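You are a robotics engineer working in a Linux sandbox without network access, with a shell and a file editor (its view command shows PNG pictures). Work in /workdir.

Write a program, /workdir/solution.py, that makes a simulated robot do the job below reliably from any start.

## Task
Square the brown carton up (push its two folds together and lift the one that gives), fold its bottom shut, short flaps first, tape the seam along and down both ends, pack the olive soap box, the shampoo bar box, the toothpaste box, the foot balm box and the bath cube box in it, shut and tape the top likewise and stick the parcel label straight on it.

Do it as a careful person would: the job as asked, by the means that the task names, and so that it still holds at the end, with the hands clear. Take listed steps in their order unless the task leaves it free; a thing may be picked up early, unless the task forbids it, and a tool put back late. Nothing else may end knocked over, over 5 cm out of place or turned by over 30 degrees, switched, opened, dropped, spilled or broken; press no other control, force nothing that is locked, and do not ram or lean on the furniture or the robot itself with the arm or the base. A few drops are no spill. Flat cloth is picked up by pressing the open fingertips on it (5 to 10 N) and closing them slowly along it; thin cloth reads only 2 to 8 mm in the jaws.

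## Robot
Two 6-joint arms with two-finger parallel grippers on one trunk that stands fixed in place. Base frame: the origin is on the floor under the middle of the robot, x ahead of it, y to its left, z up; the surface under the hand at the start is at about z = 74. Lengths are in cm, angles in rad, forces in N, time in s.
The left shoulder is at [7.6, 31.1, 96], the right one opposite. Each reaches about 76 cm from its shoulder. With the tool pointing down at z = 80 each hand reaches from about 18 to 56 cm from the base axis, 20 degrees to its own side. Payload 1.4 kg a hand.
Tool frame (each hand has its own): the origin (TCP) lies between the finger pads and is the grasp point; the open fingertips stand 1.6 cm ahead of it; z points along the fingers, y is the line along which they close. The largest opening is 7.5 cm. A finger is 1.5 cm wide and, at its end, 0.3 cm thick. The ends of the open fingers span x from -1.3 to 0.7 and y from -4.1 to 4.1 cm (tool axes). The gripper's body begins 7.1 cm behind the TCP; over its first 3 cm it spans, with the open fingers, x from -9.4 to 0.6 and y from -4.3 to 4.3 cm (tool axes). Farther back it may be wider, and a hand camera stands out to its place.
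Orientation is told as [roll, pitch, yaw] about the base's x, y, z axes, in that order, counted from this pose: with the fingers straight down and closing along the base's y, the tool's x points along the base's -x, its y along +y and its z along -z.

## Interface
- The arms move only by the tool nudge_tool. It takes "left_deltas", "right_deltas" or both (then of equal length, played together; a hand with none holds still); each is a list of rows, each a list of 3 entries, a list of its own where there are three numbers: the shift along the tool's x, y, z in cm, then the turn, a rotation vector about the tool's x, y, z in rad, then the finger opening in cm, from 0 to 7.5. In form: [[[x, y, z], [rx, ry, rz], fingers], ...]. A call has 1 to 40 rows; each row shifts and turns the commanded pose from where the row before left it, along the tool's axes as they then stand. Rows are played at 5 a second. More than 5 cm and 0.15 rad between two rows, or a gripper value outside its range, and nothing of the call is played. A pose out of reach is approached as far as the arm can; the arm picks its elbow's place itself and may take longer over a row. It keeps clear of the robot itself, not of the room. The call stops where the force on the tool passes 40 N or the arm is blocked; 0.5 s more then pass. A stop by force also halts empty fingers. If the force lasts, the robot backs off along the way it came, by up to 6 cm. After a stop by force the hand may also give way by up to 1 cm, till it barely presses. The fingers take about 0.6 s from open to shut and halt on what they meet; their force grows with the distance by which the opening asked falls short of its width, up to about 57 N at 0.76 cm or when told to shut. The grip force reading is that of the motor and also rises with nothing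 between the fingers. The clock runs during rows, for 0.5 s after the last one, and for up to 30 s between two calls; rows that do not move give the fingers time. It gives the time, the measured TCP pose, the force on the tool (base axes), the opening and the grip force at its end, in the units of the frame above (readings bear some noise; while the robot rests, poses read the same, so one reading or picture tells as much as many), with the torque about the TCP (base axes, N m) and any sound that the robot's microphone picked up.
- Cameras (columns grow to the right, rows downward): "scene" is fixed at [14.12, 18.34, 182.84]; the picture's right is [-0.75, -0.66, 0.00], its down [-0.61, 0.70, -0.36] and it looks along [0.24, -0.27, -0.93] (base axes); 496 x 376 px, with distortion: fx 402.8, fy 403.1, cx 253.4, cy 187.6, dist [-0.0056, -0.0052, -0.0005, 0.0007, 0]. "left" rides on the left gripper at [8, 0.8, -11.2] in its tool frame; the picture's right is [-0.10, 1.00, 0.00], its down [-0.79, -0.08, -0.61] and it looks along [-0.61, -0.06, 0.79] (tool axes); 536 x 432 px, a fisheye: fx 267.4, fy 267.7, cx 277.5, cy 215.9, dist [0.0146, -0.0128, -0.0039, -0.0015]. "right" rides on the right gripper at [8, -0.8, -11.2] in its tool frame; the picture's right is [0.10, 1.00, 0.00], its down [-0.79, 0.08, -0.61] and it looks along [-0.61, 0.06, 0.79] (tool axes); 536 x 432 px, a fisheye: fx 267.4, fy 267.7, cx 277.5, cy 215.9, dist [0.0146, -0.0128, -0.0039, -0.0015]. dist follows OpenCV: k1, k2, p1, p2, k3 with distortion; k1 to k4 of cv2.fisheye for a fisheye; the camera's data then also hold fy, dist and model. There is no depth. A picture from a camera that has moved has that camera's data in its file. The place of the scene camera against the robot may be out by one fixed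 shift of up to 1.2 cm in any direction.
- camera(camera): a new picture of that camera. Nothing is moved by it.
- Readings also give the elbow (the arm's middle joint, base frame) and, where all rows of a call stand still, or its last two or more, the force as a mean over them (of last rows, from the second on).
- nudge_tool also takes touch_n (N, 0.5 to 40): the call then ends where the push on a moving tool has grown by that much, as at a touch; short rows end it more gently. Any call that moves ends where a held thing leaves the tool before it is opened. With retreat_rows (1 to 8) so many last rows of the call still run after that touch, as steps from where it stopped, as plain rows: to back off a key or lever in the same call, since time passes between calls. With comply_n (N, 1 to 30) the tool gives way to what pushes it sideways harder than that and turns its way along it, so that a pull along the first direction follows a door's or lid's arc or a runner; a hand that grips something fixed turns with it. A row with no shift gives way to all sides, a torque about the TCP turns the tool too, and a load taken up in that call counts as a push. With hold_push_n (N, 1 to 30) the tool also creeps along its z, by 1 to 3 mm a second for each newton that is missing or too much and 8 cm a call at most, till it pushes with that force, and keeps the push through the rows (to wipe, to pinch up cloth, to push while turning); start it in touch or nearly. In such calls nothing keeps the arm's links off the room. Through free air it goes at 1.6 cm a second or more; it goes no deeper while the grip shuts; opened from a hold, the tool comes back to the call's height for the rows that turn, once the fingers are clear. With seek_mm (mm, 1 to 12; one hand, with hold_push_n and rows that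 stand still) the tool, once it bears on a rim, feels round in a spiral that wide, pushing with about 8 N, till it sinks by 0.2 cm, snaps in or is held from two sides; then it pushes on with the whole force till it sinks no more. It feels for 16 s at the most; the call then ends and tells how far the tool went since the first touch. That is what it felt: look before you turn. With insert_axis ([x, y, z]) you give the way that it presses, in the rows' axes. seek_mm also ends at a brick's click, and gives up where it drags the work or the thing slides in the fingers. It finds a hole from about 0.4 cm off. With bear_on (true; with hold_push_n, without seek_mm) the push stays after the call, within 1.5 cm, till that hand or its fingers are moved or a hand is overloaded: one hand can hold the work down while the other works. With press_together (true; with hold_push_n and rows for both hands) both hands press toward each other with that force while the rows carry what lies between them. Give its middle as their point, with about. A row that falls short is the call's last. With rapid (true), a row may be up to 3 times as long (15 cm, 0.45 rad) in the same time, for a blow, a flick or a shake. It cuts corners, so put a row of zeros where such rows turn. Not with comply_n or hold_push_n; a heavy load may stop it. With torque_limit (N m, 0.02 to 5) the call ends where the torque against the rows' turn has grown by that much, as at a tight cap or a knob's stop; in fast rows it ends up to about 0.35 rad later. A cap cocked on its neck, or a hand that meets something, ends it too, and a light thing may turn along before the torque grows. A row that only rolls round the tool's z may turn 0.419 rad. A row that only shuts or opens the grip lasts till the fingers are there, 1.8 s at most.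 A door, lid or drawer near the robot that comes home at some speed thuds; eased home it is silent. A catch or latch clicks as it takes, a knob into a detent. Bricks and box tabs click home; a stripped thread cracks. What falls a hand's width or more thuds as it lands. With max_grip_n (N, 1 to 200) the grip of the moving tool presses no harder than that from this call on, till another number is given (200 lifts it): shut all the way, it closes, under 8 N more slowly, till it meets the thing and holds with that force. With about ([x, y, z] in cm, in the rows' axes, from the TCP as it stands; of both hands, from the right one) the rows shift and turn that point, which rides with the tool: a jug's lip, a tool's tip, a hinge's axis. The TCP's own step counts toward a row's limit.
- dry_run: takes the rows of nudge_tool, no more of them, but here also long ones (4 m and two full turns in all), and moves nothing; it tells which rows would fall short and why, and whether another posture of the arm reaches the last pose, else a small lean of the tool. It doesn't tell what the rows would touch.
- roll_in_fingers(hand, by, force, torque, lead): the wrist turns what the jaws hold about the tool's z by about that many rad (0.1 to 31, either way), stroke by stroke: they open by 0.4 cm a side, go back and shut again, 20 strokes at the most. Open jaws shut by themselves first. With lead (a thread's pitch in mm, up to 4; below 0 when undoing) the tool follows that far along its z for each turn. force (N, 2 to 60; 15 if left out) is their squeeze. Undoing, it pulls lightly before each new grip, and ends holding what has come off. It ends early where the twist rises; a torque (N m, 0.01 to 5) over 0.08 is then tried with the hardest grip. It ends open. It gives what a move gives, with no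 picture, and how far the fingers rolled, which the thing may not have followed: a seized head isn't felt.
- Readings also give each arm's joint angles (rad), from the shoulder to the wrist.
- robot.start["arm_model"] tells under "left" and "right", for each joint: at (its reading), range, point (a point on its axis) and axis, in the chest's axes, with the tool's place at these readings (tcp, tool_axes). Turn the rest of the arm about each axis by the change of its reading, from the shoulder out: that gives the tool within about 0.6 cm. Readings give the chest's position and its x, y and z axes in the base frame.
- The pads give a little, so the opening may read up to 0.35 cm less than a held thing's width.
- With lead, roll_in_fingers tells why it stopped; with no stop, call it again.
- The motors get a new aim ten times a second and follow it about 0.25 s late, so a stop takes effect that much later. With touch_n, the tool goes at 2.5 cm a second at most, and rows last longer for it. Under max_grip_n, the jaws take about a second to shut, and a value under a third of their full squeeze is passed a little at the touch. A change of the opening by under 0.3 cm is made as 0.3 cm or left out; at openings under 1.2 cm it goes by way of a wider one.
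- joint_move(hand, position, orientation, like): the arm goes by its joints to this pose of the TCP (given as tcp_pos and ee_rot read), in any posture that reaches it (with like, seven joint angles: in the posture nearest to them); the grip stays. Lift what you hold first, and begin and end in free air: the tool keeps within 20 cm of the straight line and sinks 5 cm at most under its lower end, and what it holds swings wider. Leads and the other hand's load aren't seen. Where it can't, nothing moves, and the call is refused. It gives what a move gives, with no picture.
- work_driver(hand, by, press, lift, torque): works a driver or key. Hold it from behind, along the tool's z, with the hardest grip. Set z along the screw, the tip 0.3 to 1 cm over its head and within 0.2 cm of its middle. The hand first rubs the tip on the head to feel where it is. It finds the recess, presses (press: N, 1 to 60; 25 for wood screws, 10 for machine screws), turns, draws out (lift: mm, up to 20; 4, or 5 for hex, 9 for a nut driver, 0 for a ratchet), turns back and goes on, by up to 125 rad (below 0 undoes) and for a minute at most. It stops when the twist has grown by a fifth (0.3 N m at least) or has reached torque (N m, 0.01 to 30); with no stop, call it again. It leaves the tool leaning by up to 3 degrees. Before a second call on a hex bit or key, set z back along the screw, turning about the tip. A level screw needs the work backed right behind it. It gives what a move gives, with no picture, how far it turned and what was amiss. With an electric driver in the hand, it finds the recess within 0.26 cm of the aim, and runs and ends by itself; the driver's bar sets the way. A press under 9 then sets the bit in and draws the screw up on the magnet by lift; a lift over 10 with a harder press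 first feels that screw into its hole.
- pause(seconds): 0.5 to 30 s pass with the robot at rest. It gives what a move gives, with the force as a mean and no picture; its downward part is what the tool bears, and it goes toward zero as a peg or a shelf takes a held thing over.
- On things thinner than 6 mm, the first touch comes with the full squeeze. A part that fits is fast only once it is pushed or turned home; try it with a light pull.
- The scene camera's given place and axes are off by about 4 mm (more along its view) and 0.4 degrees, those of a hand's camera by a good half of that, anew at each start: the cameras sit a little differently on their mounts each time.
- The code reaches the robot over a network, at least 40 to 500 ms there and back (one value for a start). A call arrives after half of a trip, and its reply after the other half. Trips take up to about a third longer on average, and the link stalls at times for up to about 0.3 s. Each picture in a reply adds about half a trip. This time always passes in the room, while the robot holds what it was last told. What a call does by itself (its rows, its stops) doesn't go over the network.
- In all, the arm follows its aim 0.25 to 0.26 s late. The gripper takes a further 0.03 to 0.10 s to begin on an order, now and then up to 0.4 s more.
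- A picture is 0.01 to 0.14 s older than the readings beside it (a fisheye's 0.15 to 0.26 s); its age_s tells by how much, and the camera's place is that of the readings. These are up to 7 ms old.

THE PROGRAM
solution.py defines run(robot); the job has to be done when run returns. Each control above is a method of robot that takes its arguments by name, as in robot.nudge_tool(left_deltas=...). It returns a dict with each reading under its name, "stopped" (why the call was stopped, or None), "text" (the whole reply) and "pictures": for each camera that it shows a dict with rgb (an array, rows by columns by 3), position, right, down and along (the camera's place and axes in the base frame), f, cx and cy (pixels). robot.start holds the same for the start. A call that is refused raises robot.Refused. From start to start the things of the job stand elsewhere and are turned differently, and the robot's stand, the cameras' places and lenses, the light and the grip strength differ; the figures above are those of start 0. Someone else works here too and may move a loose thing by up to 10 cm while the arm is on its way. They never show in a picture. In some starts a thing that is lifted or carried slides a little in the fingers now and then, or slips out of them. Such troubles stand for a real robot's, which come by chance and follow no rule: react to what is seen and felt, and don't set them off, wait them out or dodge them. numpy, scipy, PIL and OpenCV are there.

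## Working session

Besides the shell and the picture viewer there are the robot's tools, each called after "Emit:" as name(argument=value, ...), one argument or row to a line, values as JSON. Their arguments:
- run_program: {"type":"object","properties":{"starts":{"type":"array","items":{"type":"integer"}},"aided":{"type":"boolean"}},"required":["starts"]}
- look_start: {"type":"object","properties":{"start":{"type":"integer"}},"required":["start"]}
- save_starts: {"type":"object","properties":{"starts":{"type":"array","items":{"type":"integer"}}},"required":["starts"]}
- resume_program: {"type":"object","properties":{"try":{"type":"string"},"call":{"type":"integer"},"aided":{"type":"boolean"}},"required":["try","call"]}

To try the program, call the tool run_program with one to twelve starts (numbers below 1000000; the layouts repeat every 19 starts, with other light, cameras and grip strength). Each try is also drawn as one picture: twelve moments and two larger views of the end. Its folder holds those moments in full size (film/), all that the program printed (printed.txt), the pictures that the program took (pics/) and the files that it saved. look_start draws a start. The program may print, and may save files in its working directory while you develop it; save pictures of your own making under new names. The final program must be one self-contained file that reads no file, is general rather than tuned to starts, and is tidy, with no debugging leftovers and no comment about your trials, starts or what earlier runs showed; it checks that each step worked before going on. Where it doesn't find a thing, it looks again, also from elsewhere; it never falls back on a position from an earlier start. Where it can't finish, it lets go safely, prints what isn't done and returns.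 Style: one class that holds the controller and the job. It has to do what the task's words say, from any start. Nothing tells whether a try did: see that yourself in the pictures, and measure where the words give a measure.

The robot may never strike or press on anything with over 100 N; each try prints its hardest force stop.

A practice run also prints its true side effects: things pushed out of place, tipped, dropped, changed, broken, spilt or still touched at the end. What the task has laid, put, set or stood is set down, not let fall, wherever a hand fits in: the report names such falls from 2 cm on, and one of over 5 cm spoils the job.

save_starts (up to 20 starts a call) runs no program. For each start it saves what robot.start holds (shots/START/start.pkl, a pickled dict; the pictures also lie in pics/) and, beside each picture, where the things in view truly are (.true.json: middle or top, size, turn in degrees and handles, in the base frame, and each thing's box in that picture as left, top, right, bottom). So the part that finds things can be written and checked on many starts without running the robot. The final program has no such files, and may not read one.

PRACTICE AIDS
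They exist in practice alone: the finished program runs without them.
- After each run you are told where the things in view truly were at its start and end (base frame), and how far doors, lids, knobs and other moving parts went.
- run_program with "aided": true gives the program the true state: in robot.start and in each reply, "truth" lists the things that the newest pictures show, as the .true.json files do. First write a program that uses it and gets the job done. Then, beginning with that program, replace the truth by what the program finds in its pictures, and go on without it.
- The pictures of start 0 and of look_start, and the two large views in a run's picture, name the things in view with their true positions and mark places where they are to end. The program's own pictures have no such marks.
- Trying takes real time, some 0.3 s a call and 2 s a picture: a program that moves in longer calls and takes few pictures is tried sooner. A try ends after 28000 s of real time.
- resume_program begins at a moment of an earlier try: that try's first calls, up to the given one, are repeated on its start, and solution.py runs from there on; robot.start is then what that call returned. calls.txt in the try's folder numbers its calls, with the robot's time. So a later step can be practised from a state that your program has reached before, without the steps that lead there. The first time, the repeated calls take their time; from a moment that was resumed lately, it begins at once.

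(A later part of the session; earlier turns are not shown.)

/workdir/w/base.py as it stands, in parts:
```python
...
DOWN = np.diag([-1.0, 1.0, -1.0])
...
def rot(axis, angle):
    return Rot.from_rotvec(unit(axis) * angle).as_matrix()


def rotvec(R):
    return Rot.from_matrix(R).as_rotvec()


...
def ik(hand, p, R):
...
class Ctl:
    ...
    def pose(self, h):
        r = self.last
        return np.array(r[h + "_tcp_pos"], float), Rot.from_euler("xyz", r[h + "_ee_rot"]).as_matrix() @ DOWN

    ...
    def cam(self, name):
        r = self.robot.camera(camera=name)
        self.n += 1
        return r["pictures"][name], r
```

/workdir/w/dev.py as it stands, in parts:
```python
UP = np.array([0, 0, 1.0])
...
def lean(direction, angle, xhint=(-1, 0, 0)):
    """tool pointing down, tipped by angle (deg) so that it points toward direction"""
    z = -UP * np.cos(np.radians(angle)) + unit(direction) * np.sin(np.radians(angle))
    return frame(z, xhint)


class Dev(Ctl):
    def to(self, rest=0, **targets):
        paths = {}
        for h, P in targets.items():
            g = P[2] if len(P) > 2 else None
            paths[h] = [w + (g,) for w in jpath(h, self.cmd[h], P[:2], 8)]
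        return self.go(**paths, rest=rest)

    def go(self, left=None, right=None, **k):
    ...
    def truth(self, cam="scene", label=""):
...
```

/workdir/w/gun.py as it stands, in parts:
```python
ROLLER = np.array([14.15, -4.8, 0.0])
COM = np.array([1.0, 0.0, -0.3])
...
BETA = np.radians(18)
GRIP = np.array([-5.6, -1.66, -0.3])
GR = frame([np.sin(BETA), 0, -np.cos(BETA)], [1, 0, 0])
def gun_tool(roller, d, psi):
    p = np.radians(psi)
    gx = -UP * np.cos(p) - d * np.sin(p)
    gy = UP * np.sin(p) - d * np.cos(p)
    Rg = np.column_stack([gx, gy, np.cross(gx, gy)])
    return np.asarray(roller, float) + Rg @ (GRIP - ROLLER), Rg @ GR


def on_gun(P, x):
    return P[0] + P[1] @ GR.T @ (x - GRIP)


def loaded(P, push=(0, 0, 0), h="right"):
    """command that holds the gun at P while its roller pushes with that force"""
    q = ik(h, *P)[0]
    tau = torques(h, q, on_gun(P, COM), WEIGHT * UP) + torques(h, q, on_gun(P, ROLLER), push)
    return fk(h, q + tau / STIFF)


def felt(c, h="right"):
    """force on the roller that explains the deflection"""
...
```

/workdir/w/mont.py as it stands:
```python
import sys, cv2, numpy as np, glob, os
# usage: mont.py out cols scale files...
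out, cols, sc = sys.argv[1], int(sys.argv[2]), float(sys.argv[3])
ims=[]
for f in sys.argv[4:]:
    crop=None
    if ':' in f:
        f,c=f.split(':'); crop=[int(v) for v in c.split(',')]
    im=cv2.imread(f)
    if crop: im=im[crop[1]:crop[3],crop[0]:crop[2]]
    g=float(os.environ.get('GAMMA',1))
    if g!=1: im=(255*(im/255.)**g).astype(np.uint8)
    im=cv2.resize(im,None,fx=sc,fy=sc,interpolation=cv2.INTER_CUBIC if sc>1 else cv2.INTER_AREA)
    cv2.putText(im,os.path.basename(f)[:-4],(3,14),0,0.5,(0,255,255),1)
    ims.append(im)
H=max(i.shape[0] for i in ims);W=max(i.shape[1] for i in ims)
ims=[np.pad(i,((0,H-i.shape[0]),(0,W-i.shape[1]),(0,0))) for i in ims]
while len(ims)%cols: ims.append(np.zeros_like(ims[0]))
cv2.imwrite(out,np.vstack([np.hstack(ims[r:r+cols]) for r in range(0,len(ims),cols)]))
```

Emit:
run_program(
  starts=[18],
  aided=true,
)

```text
start 18: the program ran to its end; ended at 54 s after 31 calls; force stops 0; side effects: tape gun is still touched; picture: runs/008_start18/film.png
truly, at the start (base frame, cm): brown carton middle [29.0, -17.0, 74.2], turned -90.0 degrees; olive soap box middle [19.8, 8.0, 75.5], turned 22.0 degrees; brown carton inside top [24.5, -17.0, 82.3], turned -90.0 degrees; shampoo bar box middle [48.9, 11.4, 75.5], turned -55.0 degrees; toothpaste box middle [22.4, 17.0, 75.5], turned 14.0 degrees; foot balm box middle [52.3, -9.2, 75.8], turned -37.0 degrees; bath cube box middle [38.0, 0.4, 75.6], turned 54.0 degrees; parcel label middle [51.0, -45.0, 81.5], turned -90.0 degrees; brown carton back wall middle [29.0, -33.0, 75.1], turned to 178.0 degrees (shut 90.0, open 0.0); brown carton back top flap middle [38.1, -33.0, 75.1], turned to 0.0 degrees (shut 90.0, open 0.0); brown carton left wall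 middle [29.0, -13.5, 74.8], turned to 2.0 degrees (shut 90.0, open 0.0); brown carton front top flap middle [38.1, -17.0, 74.2], turned to 0.0 degrees (shut 90.0, open 0.0); brown carton left top flap middle [37.7, -13.5, 74.8], turned to 0.0 degrees (shut 90.0, open 0.0); brown carton back bottom flap middle [19.9, -33.0, 75.1], turned to 0.0 degrees (shut 90.0, open 0.0); brown carton front bottom flap middle [19.9, -17.0, 74.2], turned to 0.0 degrees (shut 90.0, open 0.0); brown carton left bottom flap middle [20.3, -13.5, 74.8], turned to 0.0 degrees (shut 90.0, open 0.0)
truly, at the end (base frame, cm): olive soap box middle [19.8, 8.0, 75.5], turned 22.0 degrees; brown carton inside top [24.5, -17.0, 82.3], turned -90.0 degrees; shampoo bar box middle [48.9, 11.4, 75.5], turned -55.0 degrees; toothpaste box middle [22.4, 17.0, 75.5], turned 14.0 degrees; foot balm box middle [52.3, -9.2, 75.8], turned -37.0 degrees; parcel label middle [51.0, -45.0, 81.5], turned -90.0 degrees; blue tape gun middle [51.7, -25.6, 96.8], turned 88.0 degrees; brown carton left top flap middle [37.7, -13.5, 74.8], turned to 0.0 degrees (shut 90.0, open 0.0); brown carton front top flap middle [38.1, -17.0, 74.2], turned to 0.0 degrees (shut 90.0, open 0.0); brown carton left wall middle [29.0, -13.5, 74.8], turned to 2.0 degrees (shut 90.0, open 0.0); brown carton left bottom flap middle [20.3, -13.5, 74.8], turned to 0.0 degrees (shut 90.0, open 0.0); brown carton back top flap middle [38.1, -33.0, 75.1], turned to 0.0 degrees (shut 90.0, open 0.0); brown carton front bottom flap middle [19.9, -17.0, 74.2], turned to 0.0 degrees (shut 90.0, open 0.0); brown carton back wall middle [29.0, -33.0, 75.1], turned to 178.0 degrees (shut 90.0, open 0.0); leaflet middle [70.4, -13.0, 87.3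], turned -90.0 degrees; brown carton back bottom flap middle [19.9, -33.0, 75.1], turned to 0.0 degrees (shut 90.0, open 0.0)
truly, parts that move: brown carton back wall turns from 90 (shut) to 0 (open) degrees: 178 at the start, 178 to 178 on the way, 178 at the end; brown carton back top flap turns from 90 (shut) to 0 (open) degrees: 0 at the start, 0 to 0 on the way, 0 at the end; brown carton left wall turns from 90 (shut) to 0 (open) degrees: 2 at the start, 2 to 2 on the way, 2 at the end; brown carton front top flap turns from 90 (shut) to 0 (open) degrees: 0 at the start, 0 to 0 on the way, 0 at the end; brown carton left top flap turns from 90 (shut) to 0 (open) degrees: 0 at the start, 0 to 0 on the way, 0 at the end; brown carton back bottom flap turns from 90 (shut) to 0 (open) degrees: 0 at the start, 0 to 0 on the way, 0 at the end; brown carton front bottom flap turns from 90 (shut) to 0 (open) degrees: 0 at the start, 0 to 0 on the way, 0 at the end; brown carton left bottom flap turns from 90 (shut) to 0 (open) degrees: 0 at the start, 0 to 0 on the way, 0 at the end
e': [30.7, 12.5, 5.8], 'yaw': 16.0, 'tilt': 1, 'foot_top_z': [85.0, 91.3], 'handles': [[22.9, -62.8, 88.3]]}
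[8] r p=(51.7 -27.4 108.7) e=(-0.7 -0.0 -4.7) re=(0.8 9.0 0.2) F=(1.1 0.1 -4.4) g=2.17 
[9] l p=(40.4 -12.1 87.6) e=(0.2 0.1 -0.0) re=(0.3 0.3 0.4) F=(-1.0 0.9 -0.1) g=7.5 
10 roller [0.1 0.  8.3] want [0. 0. 8.] 20 rerr [ 0.4 -0.2 -0.1] f [-1.2  0.4  1.4] [-27. -46. -38.   5.  -4.   5.] []
   T12  btf=0 bw=178 fbf=0 ftf=0 lbf=0 ltf=0 lw=2 rw=2  ('in', [24.5, -17.0, 82.3], -90.0)
{'name': 'blue tape gun', 'centre': [52.5, -30.8, 98.7], 'size': [30.7, 12.5, 5.8], 'yaw': -67.0, 'tilt': 94, 'foot_top_z': [82.0, 115.4], 'handles': [[51.0, -26.3, 106.9]]} [ 51.9 -30.7  98.4]
13 roller [0.2 0.1 2.2] want [0. 0. 2.] 20 rerr [ 0.2 -0.2 -0.1] f [-0.5  0.2  0.6] [-14. -10. -39.   2.  -2.   3.] []
14 roller [-0.5 -0.  -0.2] want [0. 0. 0.] 20 rerr [ 0.3  0.9 -0.1] f [-1.9  0.4  3.8] [ -37. -129. -101.  -19.   -2.   -5.] []
15 roller [-0.5  0.2 -0.3] want [0. 0. 0.] 20 rerr [ 0.3  0.8 -0.1] f [-1.3  0.3  6.1] [   8. -240. -184.  -93.    9.  -18.] []
17 roller [-0.9  2.7 -0.3] want [-0.5  3.   0. ] 20 rerr [-0.5  0.8 -0.2] f [-0.6 -0.1  5.3] [  -2. -207. -206.  -90.   16.  -30.] []
19 roller [-1.5  5.5 -0.3] want [-1.1  5.9  0. ] 20 rerr [-0.6  0.8 -0.2] f [-0.8 -0.1  5.6] [  -9. -222. -181.  -85.   17.  -32.] []
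21 roller [-2.2  9.4 -0.2] want [-1.8  9.8  0. ] 20 rerr [-0.7  0.7 -0.1] f [-1.  -0.1  5.8] [ -20. -234. -179.  -78.   18.  -32.] []
23 roller [-2.  11.8  1.9] want [-2.1 11.8  2. ] 20 rerr [-0.1 -0.   0.2] f [ 1.5 -0.2 -1.7] [-23.  51.  -8.  -7.  -5.  -3.] []
25 roller [-1.9 11.7  3.8] want [-2.1 11.8  4. ] 0 rerr [-0.1 -0.  -0.5] f [ 2.2  0.5 -2.8] [  5.  98. -23. -10.   9.   1.] []
27 roller [-2.2 11.7  5.1] want [-2.1 11.8  5. ] -15 rerr [-0.4 -0.1 -0.2] f [-0.7 -0.8  0.9] [ 12. -69.  31.   4.   6.  -5.] []
29 roller [-2.2 13.6  8.8] want [-2.5 13.8  9. ] -15 rerr [-0.3 -0.3  0.5] f [ 0.7  0.4 -0.7] [-32.  86. -29. -10. -11.  -9.] []
   T31  btf=0 bw=178 fbf=0 ftf=0 lbf=0 ltf=0 lw=2 rw=2  ('in', [24.5, -17.0, 82.3], -90.0)
{'name': 'blue tape gun', 'centre': [51.7, -25.6, 96.8], 'size': [30.7, 12.5, 5.8], 'yaw': 88.0, 'tilt': 94, 'foot_top_z': [80.2, 113.3], 'handles': [[51.2, -26.4, 106.2]]} ['olive soap box', 'inside', 'shampoo bar box', 'toothpaste box', 'foot balm box', 'parcel label', 'blue tape gun', 'left top flap', 'front top flap', 'left wall', 'left bottom flap', 'back top flap', 'front bottom flap', 'back wall', 'leaflet', 'right wall']
```

```bash
cd /workdir; python3 w/mont.py w/m.png 5 0.9 $(ls runs/008_start18/pics/*left.png | tail -n +2 | sed 's/png/png:50,0,486,330/') $(ls runs/008_start18/pics/*scene.png | tail -n 1 | sed 's/png/png:60,0,496,330/')
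```

```text
(no output)
```

View /workdir/w/m.png

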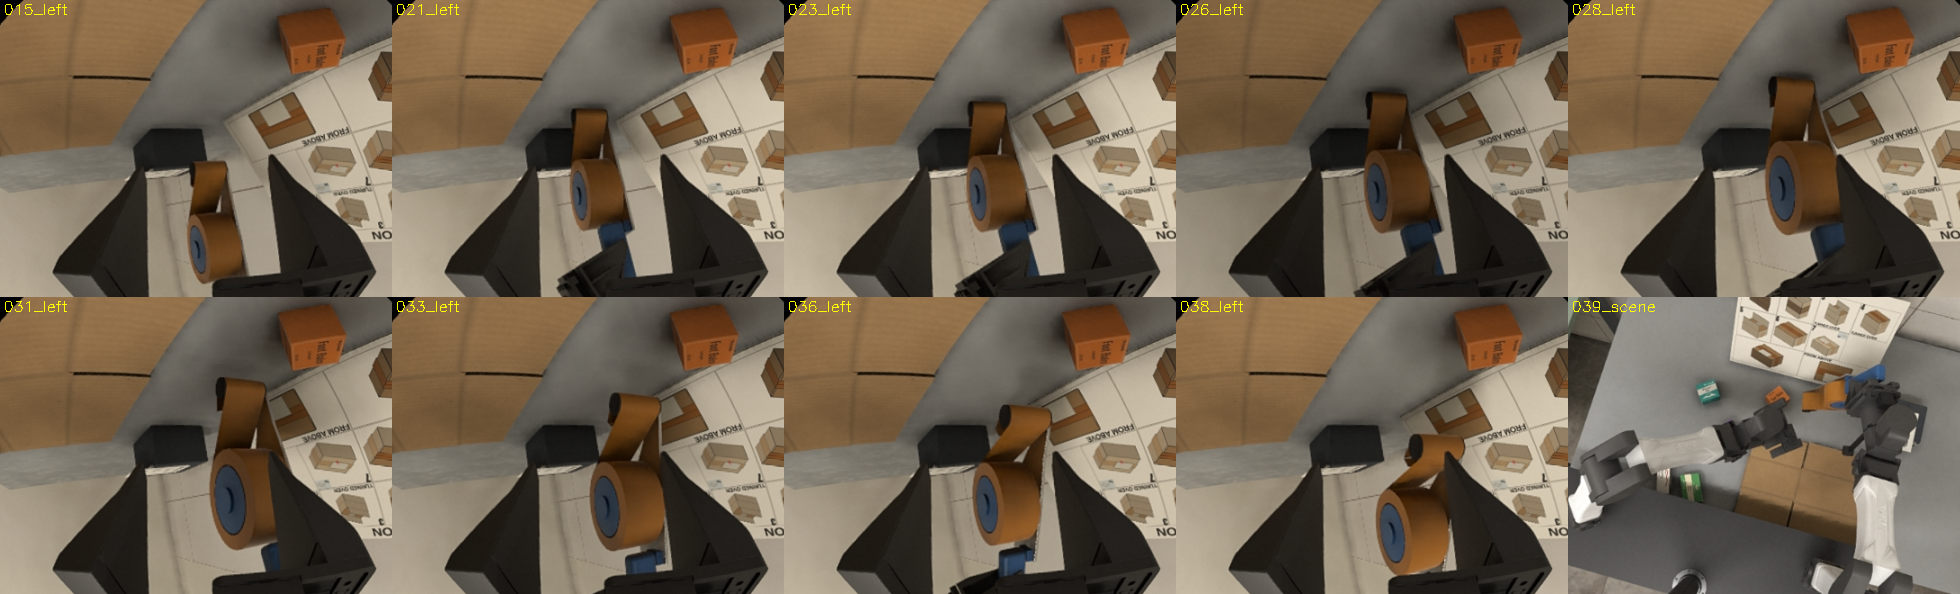

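```bash
cd /workdir
cat > w/e7.py <<'EOF'

def run(robot):
    c = Dev(robot)
    G = np.array([31.9, -58.6, 76.9]); Rg = rot(UP, np.radians(16))
    p, R = G + rot(UP, np.radians(10)) @ GRIP, Rg @ GR
    RL = rot(UP, -0.5) @ DOWN
    c.to(right=(p + 12 * UP, R, 6.0), left=([33, -12, 85], RL))
    c.go(right=(p, R), left=([33, -12, 74.5], RL), step=2)
    c.go(right=(None, None, 0.0), left=([39, -12, 74.5], RL), rest=4, step=1)
    c.go(right=loaded((p + 12 * UP, R)), step=2, rest=3)
    T = c.truth()
    d = np.array([0, 1.0, 0])
    A = np.array([44, -38, 76.4])
    def put(r, psi, push=(0, 0, 0), pic=True):
        P = gun_tool(r, d, psi)
        c.go(right=loaded(P, push), step=1, rest=3, say=False)
        f, tau = felt(c)
        M = c.pose("right")
        print(c.n, "roller", np.round(on_gun(M, ROLLER) - A, 1), "want", np.round(r - A, 1), psi, "rerr", np.round(np.degrees(rotvec(M[1] @ P[1].T)), 1), "f", np.round(f, 1), np.round(tau), [l for l in c.last["text"].split("\n") if "_" not in l and "chest" not in l and "allow" not in l])
        if pic:
            c.cam("left")
    c.to(right=loaded(gun_tool(A + 14 * UP, d, 20)), rest=3)
    put(A + 2 * UP, 20, pic=False)
    put(A, 20, -2 * UP, False); put(A, 20, -5 * UP)
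    for k in (2, 4, 7, 10):
        put(A + k * d, 20, -5 * UP)
    c.truth()
    put(A + 2 * UP + 12 * d, 20)
    put(A + 4 * UP + 12 * d, 0)
    put(A + 5 * UP + 12 * d, -15)
    put(A + 9 * UP + 14 * d, -15)
    put(A + 15 * UP + 14 * d, -15)
    T = c.truth(); print(T.get("blue tape gun"), [k for k in T if "tape" in k])
EOF
cat w/base.py w/look.py w/dev.py w/gun.py w/e7.py > solution.py; python3 - <<'EOF'
exec(open('/workdir/solution.py').read())
d = np.array([0,1., 0]);A = np.array([44, -38, 76.4])
for r,psi in ((A,20),(A+10*d,20),(A+5*UP+12*d,-15)): print(ik('right',*loaded(gun_tool(r,d,psi))))
print(ik('left',[39, -12, 74.5],rot(UP, -0.5) @ DOWN))
EOF
```

```text
(array([-0.04223076, -0.23394157,  2.63039442, -0.67284619,  1.64465338,
       -0.36871045]), np.float64(0.41960558307145135))
(array([ 0.36050242, -0.16518691,  2.5691969 , -0.62721526,  2.03704396,
       -0.241745  ]), np.float64(0.48080309836352164))
(array([-0.26826496, -0.29946567,  2.48956641, -0.43354988,  1.22643553,
        0.17094114]), np.float64(0.5604335938369855))
(array([0.87467527, 1.52540899, 0.24017101, 1.37601266, 1.57079633,
       0.37467527]), np.float64(-0.3917161336944382))
```

```bash
cd /workdir; sed -i 's/RL = rot(UP, -0.5) @ DOWN/RL = lean([0.5, -0.85, 0], 22, [-0.5, 0.85, 0])/; s/\[33, -12, 85\]/[32, -10.5, 85]/; s/\[33, -12, 74.5\]/[32, -10.5, 74.5]/; s/\[39, -12, 74.5\]/[38, -10.5, 74.5]/' w/e7.py; cat w/base.py w/look.py w/dev.py w/gun.py w/e7.py > solution.py; python3 - <<'EOF'
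exec(open('/workdir/solution.py').read())
print(ik('left',[38, -10.5, 74.5],lean([0.5, -0.85, 0], 22, [-0.5, 0.85, 0])))
EOF
```

```text
(array([ 0.89618527,  1.00979401,  1.27977947,  0.47159142,  1.51742654,
       -0.13260873]), np.float64(0.681487388250234))
```

Emit:
run_program(
  starts=[18],
  aided=true,
)

```text
start 18: the program ran to its end; ended at 52 s after 30 calls; force stops 0; side effects: kit carton left is still touched; tape gun is still touched; picture: runs/009_start18/film.png
truly, at the start (base frame, cm): brown carton middle [29.0, -17.0, 74.2], turned -90.0 degrees; olive soap box middle [19.8, 8.0, 75.5], turned 22.0 degrees; brown carton inside top [24.5, -17.0, 82.3], turned -90.0 degrees; shampoo bar box middle [48.9, 11.4, 75.5], turned -55.0 degrees; toothpaste box middle [22.4, 17.0, 75.5], turned 14.0 degrees; foot balm box middle [52.3, -9.2, 75.8], turned -37.0 degrees; bath cube box middle [38.0, 0.4, 75.6], turned 54.0 degrees; parcel label middle [51.0, -45.0, 81.5], turned -90.0 degrees; brown carton back wall middle [29.0, -33.0, 75.1], turned to 178.0 degrees (shut 90.0, open 0.0); brown carton back top flap middle [38.1, -33.0, 75.1], turned to 0.0 degrees (shut 90.0, open 0.0); brown carton left wall middle [29.0, -13.5, 74.8], turned to 2.0 degrees (shut 90.0, open 0.0); brown carton front top flap middle [38.1, -17.0, 74.2], turned to 0.0 degrees (shut 90.0, open 0.0); brown carton left top flap middle [37.7, -13.5, 74.8], turned to 0.0 degrees (shut 90.0, open 0.0); brown carton back bottom flap middle [19.9, -33.0, 75.1], turned to 0.0 degrees (shut 90.0, open 0.0); brown carton front bottom flap middle [19.9, -17.0, 74.2], turned to 0.0 degrees (shut 90.0, open 0.0); brown carton left bottom flap middle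 [20.3, -13.5, 74.8], turned to 0.0 degrees (shut 90.0, open 0.0)
truly, at the end (base frame, cm): brown carton middle [32.7, -18.7, 74.2], turned -96.0 degrees; olive soap box middle [19.8, 8.0, 75.5], turned 22.0 degrees; brown carton inside top [28.3, -18.2, 82.3], turned -96.0 degrees; shampoo bar box middle [48.9, 11.4, 75.5], turned -55.0 degrees; toothpaste box middle [22.4, 17.0, 75.5], turned 14.0 degrees; foot balm box middle [52.3, -9.2, 75.8], turned -37.0 degrees; bath cube box middle [38.0, 0.4, 75.6], turned 54.0 degrees; parcel label middle [51.0, -45.0, 81.5], turned -90.0 degrees; brown carton left wall middle [33.1, -15.2, 74.8], turned to 2.0 degrees (shut 90.0, open 0.0); brown carton left top flap middle [41.8, -16.2, 74.8], turned to 0.0 degrees (shut 90.0, open 0.0); blue tape gun middle [44.4, -32.6, 104.3], turned 75.0 degrees; brown carton front top flap middle [41.8, -19.8, 74.2], turned to 0.0 degrees (shut 90.0, open 0.0); brown carton left bottom flap middle [24.4, -14.3, 74.8], turned to 0.0 degrees (shut 90.0, open 0.0); brown carton front bottom flap middle [23.6, -17.7, 74.2], turned to 0.0 degrees (shut 90.0, open 0.0); brown carton back wall middle [30.9, -34.6, 75.1], turned to 178.0 degrees (shut 90.0, open 0.0); brown carton back top flap middle [40.0, -35.6, 75.1], turned to 0.5 degrees (shut 90.0, open 0.0)
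truly, parts that move: brown carton back wall turns from 90 (shut) to 0 (open) degrees: 178 at the start, 178 to 178 on the way, 178 at the end; brown carton back top flap turns from 90 (shut) to 0 (open) degrees: 0 at the start, 0 to 0.5 on the way, 0.5 at the end; brown carton left wall turns from 90 (shut) to 0 (open) degrees: 2 at the start, 2 to 2 on the way, 2 at the end; brown carton front top flap turns from 90 (shut) to 0 (open) degrees: 0 at the start, 0 to 0 on the way, 0 at the end; brown carton left top flap turns from 90 (shut) to 0 (open) degrees: 0 at the start, 0 to 0 on the way, 0 at the end; brown carton back bottom flap turns from 90 (shut) to 0 (open) degrees: 0 at the start, 0 to 0 on the way, 0 at the end; brown carton front bottom flap turns from 90 (shut) to 0 (open) degrees: 0 at the start, 0 to 0 on the way, 0 at the end; brown carton left bottom flap turns from 90 (shut) to 0 (open) degrees: 0 at the start, 0 to 0 on the way, 0 at the end
 
[2] r p=(26.7 -61.4 76.8) e=(-0.0 -0.2 0.2) re=(-0.3 0.1 0.3) F=(1.0 1.1 1.3) g=6.0 
[3] l p=(36.7 -12.3 76.9) e=(-1.3 -1.8 2.4) re=(-3.8 2.2 -1.4) F=(-3.6 1.2 5.3) g=7.5 
[3] r p=(26.8 -61.4 76.8) e=(0.1 -0.2 0.2) re=(-0.2 0.0 -0.3) F=(-0.9 -0.0 2.1) g=2.17 
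[4] r p=(26.7 -61.3 88.2) e=(-1.1 -0.0 -2.0) re=(0.1 4.7 0.1) F=(0.3 -0.3 -5.3) g=2.17 
   T5  btf=0 bw=178 fbf=0 ftf=0 lbf=0 ltf=0 lw=2 ([32.6, -18.7, 74.2], -96.0, 0) ('in', [28.1, -18.2, 82.3], -96.0)
[6] r p=(44.5 -34.3 110.2) e=(-0.5 0.2 -4.1) re=(2.2 8.0 0.0) F=(1.3 -0.1 -2.7) g=2.17 
7 roller [-0.   0.1  2.4] want [0. 0. 2.] 20 rerr [ 0.3 -0.1 -0.2] f [-4.   1.6  5. ] [   6. -102.  -64.   19.    3.    7.] []
8 roller [-0.5  0.1 -0.1] want [0. 0. 0.] 20 rerr [ 0.5  0.6 -0.1] f [-2.9  1.2  5.3] [ -38. -156.  -79.  -21.   -2.   -2.] []
9 roller [-0.5  0.3 -0.2] want [0. 0. 0.] 20 rerr [0.5 0.8 0. ] f [-3.3  1.4  8.8] [   8. -263. -200.  -83.    8.  -16.] []
11 roller [-0.6  1.8 -0.2] want [0. 2. 0.] 20 rerr [-0.2  0.8 -0.1] f [-1.8  0.5  6.9] [ -16. -231. -182.  -86.   13.  -29.] []
13 roller [-0.6  3.6 -0.2] want [0. 4. 0.] 20 rerr [-0.5  0.7 -0.2] f [-1.3  0.2  6.3] [ -26. -231. -157.  -87.   15.  -32.] []
15 roller [-0.4  6.6 -0.2] want [0. 7. 0.] 20 rerr [-0.4  0.4 -0.2] f [-0.9  0.1  6. ] [ -15. -229. -131.  -88.   20.  -31.] []
17 roller [-0.2  9.5 -0.2] want [ 0. 10.  0.] 20 rerr [-0.5  0.2 -0.3] f [ 1.  -0.6  3.8] [ -38. -181. -128.  -91.   21.  -34.] []
   T19  btf=0 bw=178 fbf=0 ftf=0 lbf=0 ltf=0 lw=2 ([32.7, -18.7, 74.2], -96.0, 0) ('in', [28.2, -18.2, 82.3], -96.0)
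20 roller [ 0.1 11.9  1.8] want [ 0. 12.  2.] 20 rerr [ 0.2  0.1 -0.1] f [ 2.  -0.5 -2.5] [-72.  36.  17.  -7.  -9.   1.] []
22 roller [-0.  11.6  3.9] want [ 0. 12.  4.] 0 rerr [-0.5  0.  -0.3] f [ 0.4 -0.2 -0.5] [-24.   7.  16.  -2.   5.  -7.] []
24 roller [-0.  11.8  5. ] want [ 0. 12.  5.] -15 rerr [-0.2 -0.1 -0.2] f [-0.2 -0.2  0.3] [-21. -21.  24.  -2.   2.  -3.] []
26 roller [ 0.2 13.7  9. ] want [ 0. 14.  9.] -15 rerr [-0.2 -0.4  0.1] f [ 0.4  0.1 -0.1] [-60.  23.  26. -14.  -8.  -5.] []
28 roller [ 0.3 13.8 15.1] want [ 0. 14. 15.] -15 rerr [-0.4 -0.5  0. ] f [ 0.2 -0.1  0.1] [-19.   1.   2. -11.  -1.  -5.] []
   T30  btf=0 bw=178 fbf=0 ftf=0 lbf=0 ltf=0 lw=2 ([32.7, -18.7, 74.2], -96.0, 0) ('in', [28.3, -18.2, 82.3], -96.0)
{'name': 'blue tape gun', 'centre': [44.4, -32.6, 104.3], 'size': [30.7, 12.5, 5.8], 'yaw': 75.0, 'tilt': 94, 'foot_top_z': [87.7, 120.8], 'handles': [[43.8, -33.3, 113.7]]} ['blue tape gun']
```

```bash
cd /workdir; python3 w/mont.py w/m.png 4 0.9 $(ls runs/009_start18/pics/*left.png | sed -n '2p;4p;6p;7p;9p;11p' | sed 's/png/png:0,0,536,330/') $(ls runs/009_start18/pics/*scene.png | tail -n 2 | sed 's/png/png:0,0,496,330/')
```

```text
(no output)
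```

View /workdir/w/m.png

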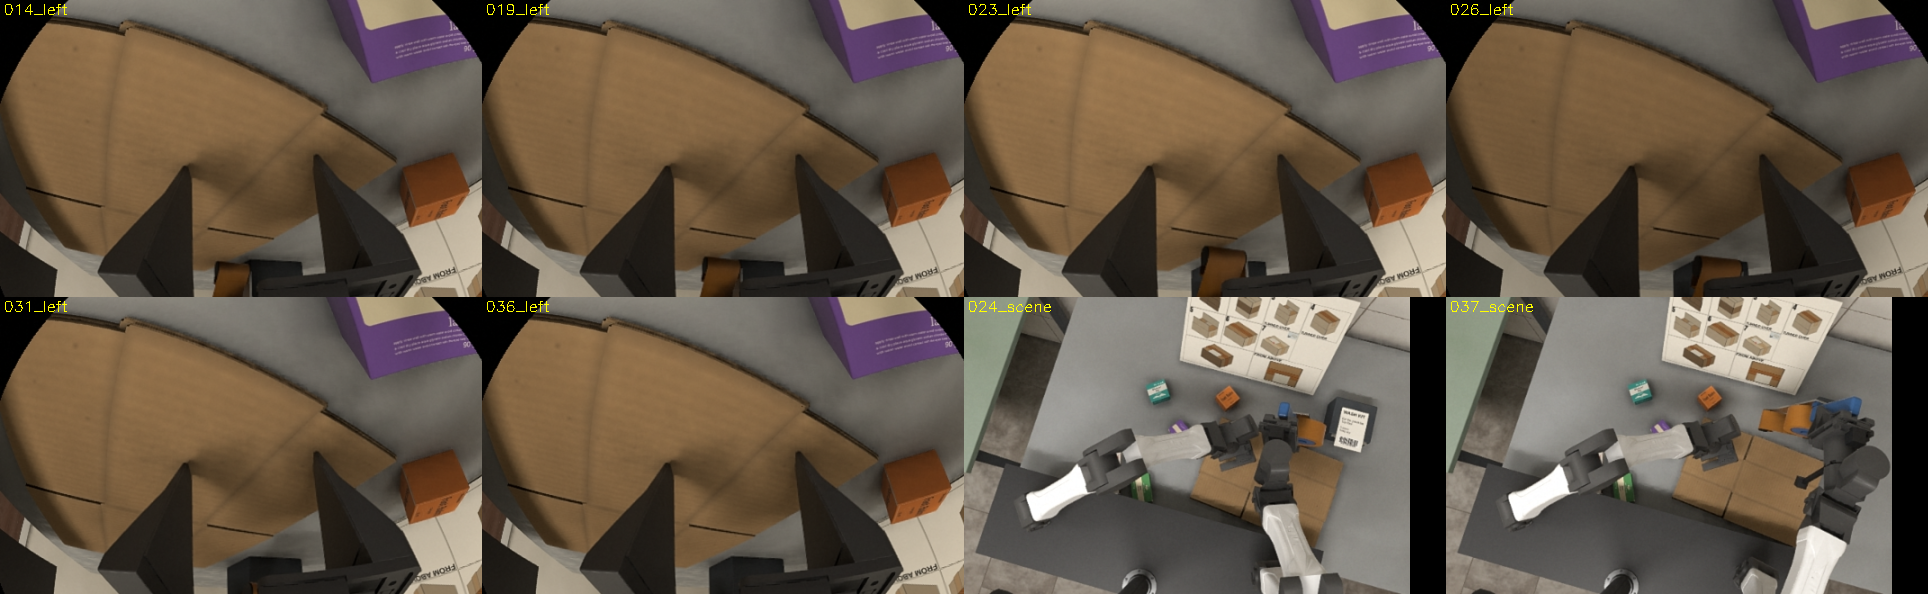

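```bash
cd /workdir; ls; ls w runs
```

```text
pics
runs
shots
solution.py
start0
w
runs:
002_start0
003_start0
004_start0
005_start1
005_start15
005_start16
005_start18
006_start17
007_start18
008_start18
009_start18

w:
all0.png
all1.png
base.py
board.png
cam.py
dev.py
e1.py
e2.py
e3.py
e4.py
e5.py
e6.py
e7.py
gun.py
kin.py
look.py
m.png
m2.png
mont.py
r0.png
s0.png
s1.py
t1.py
```

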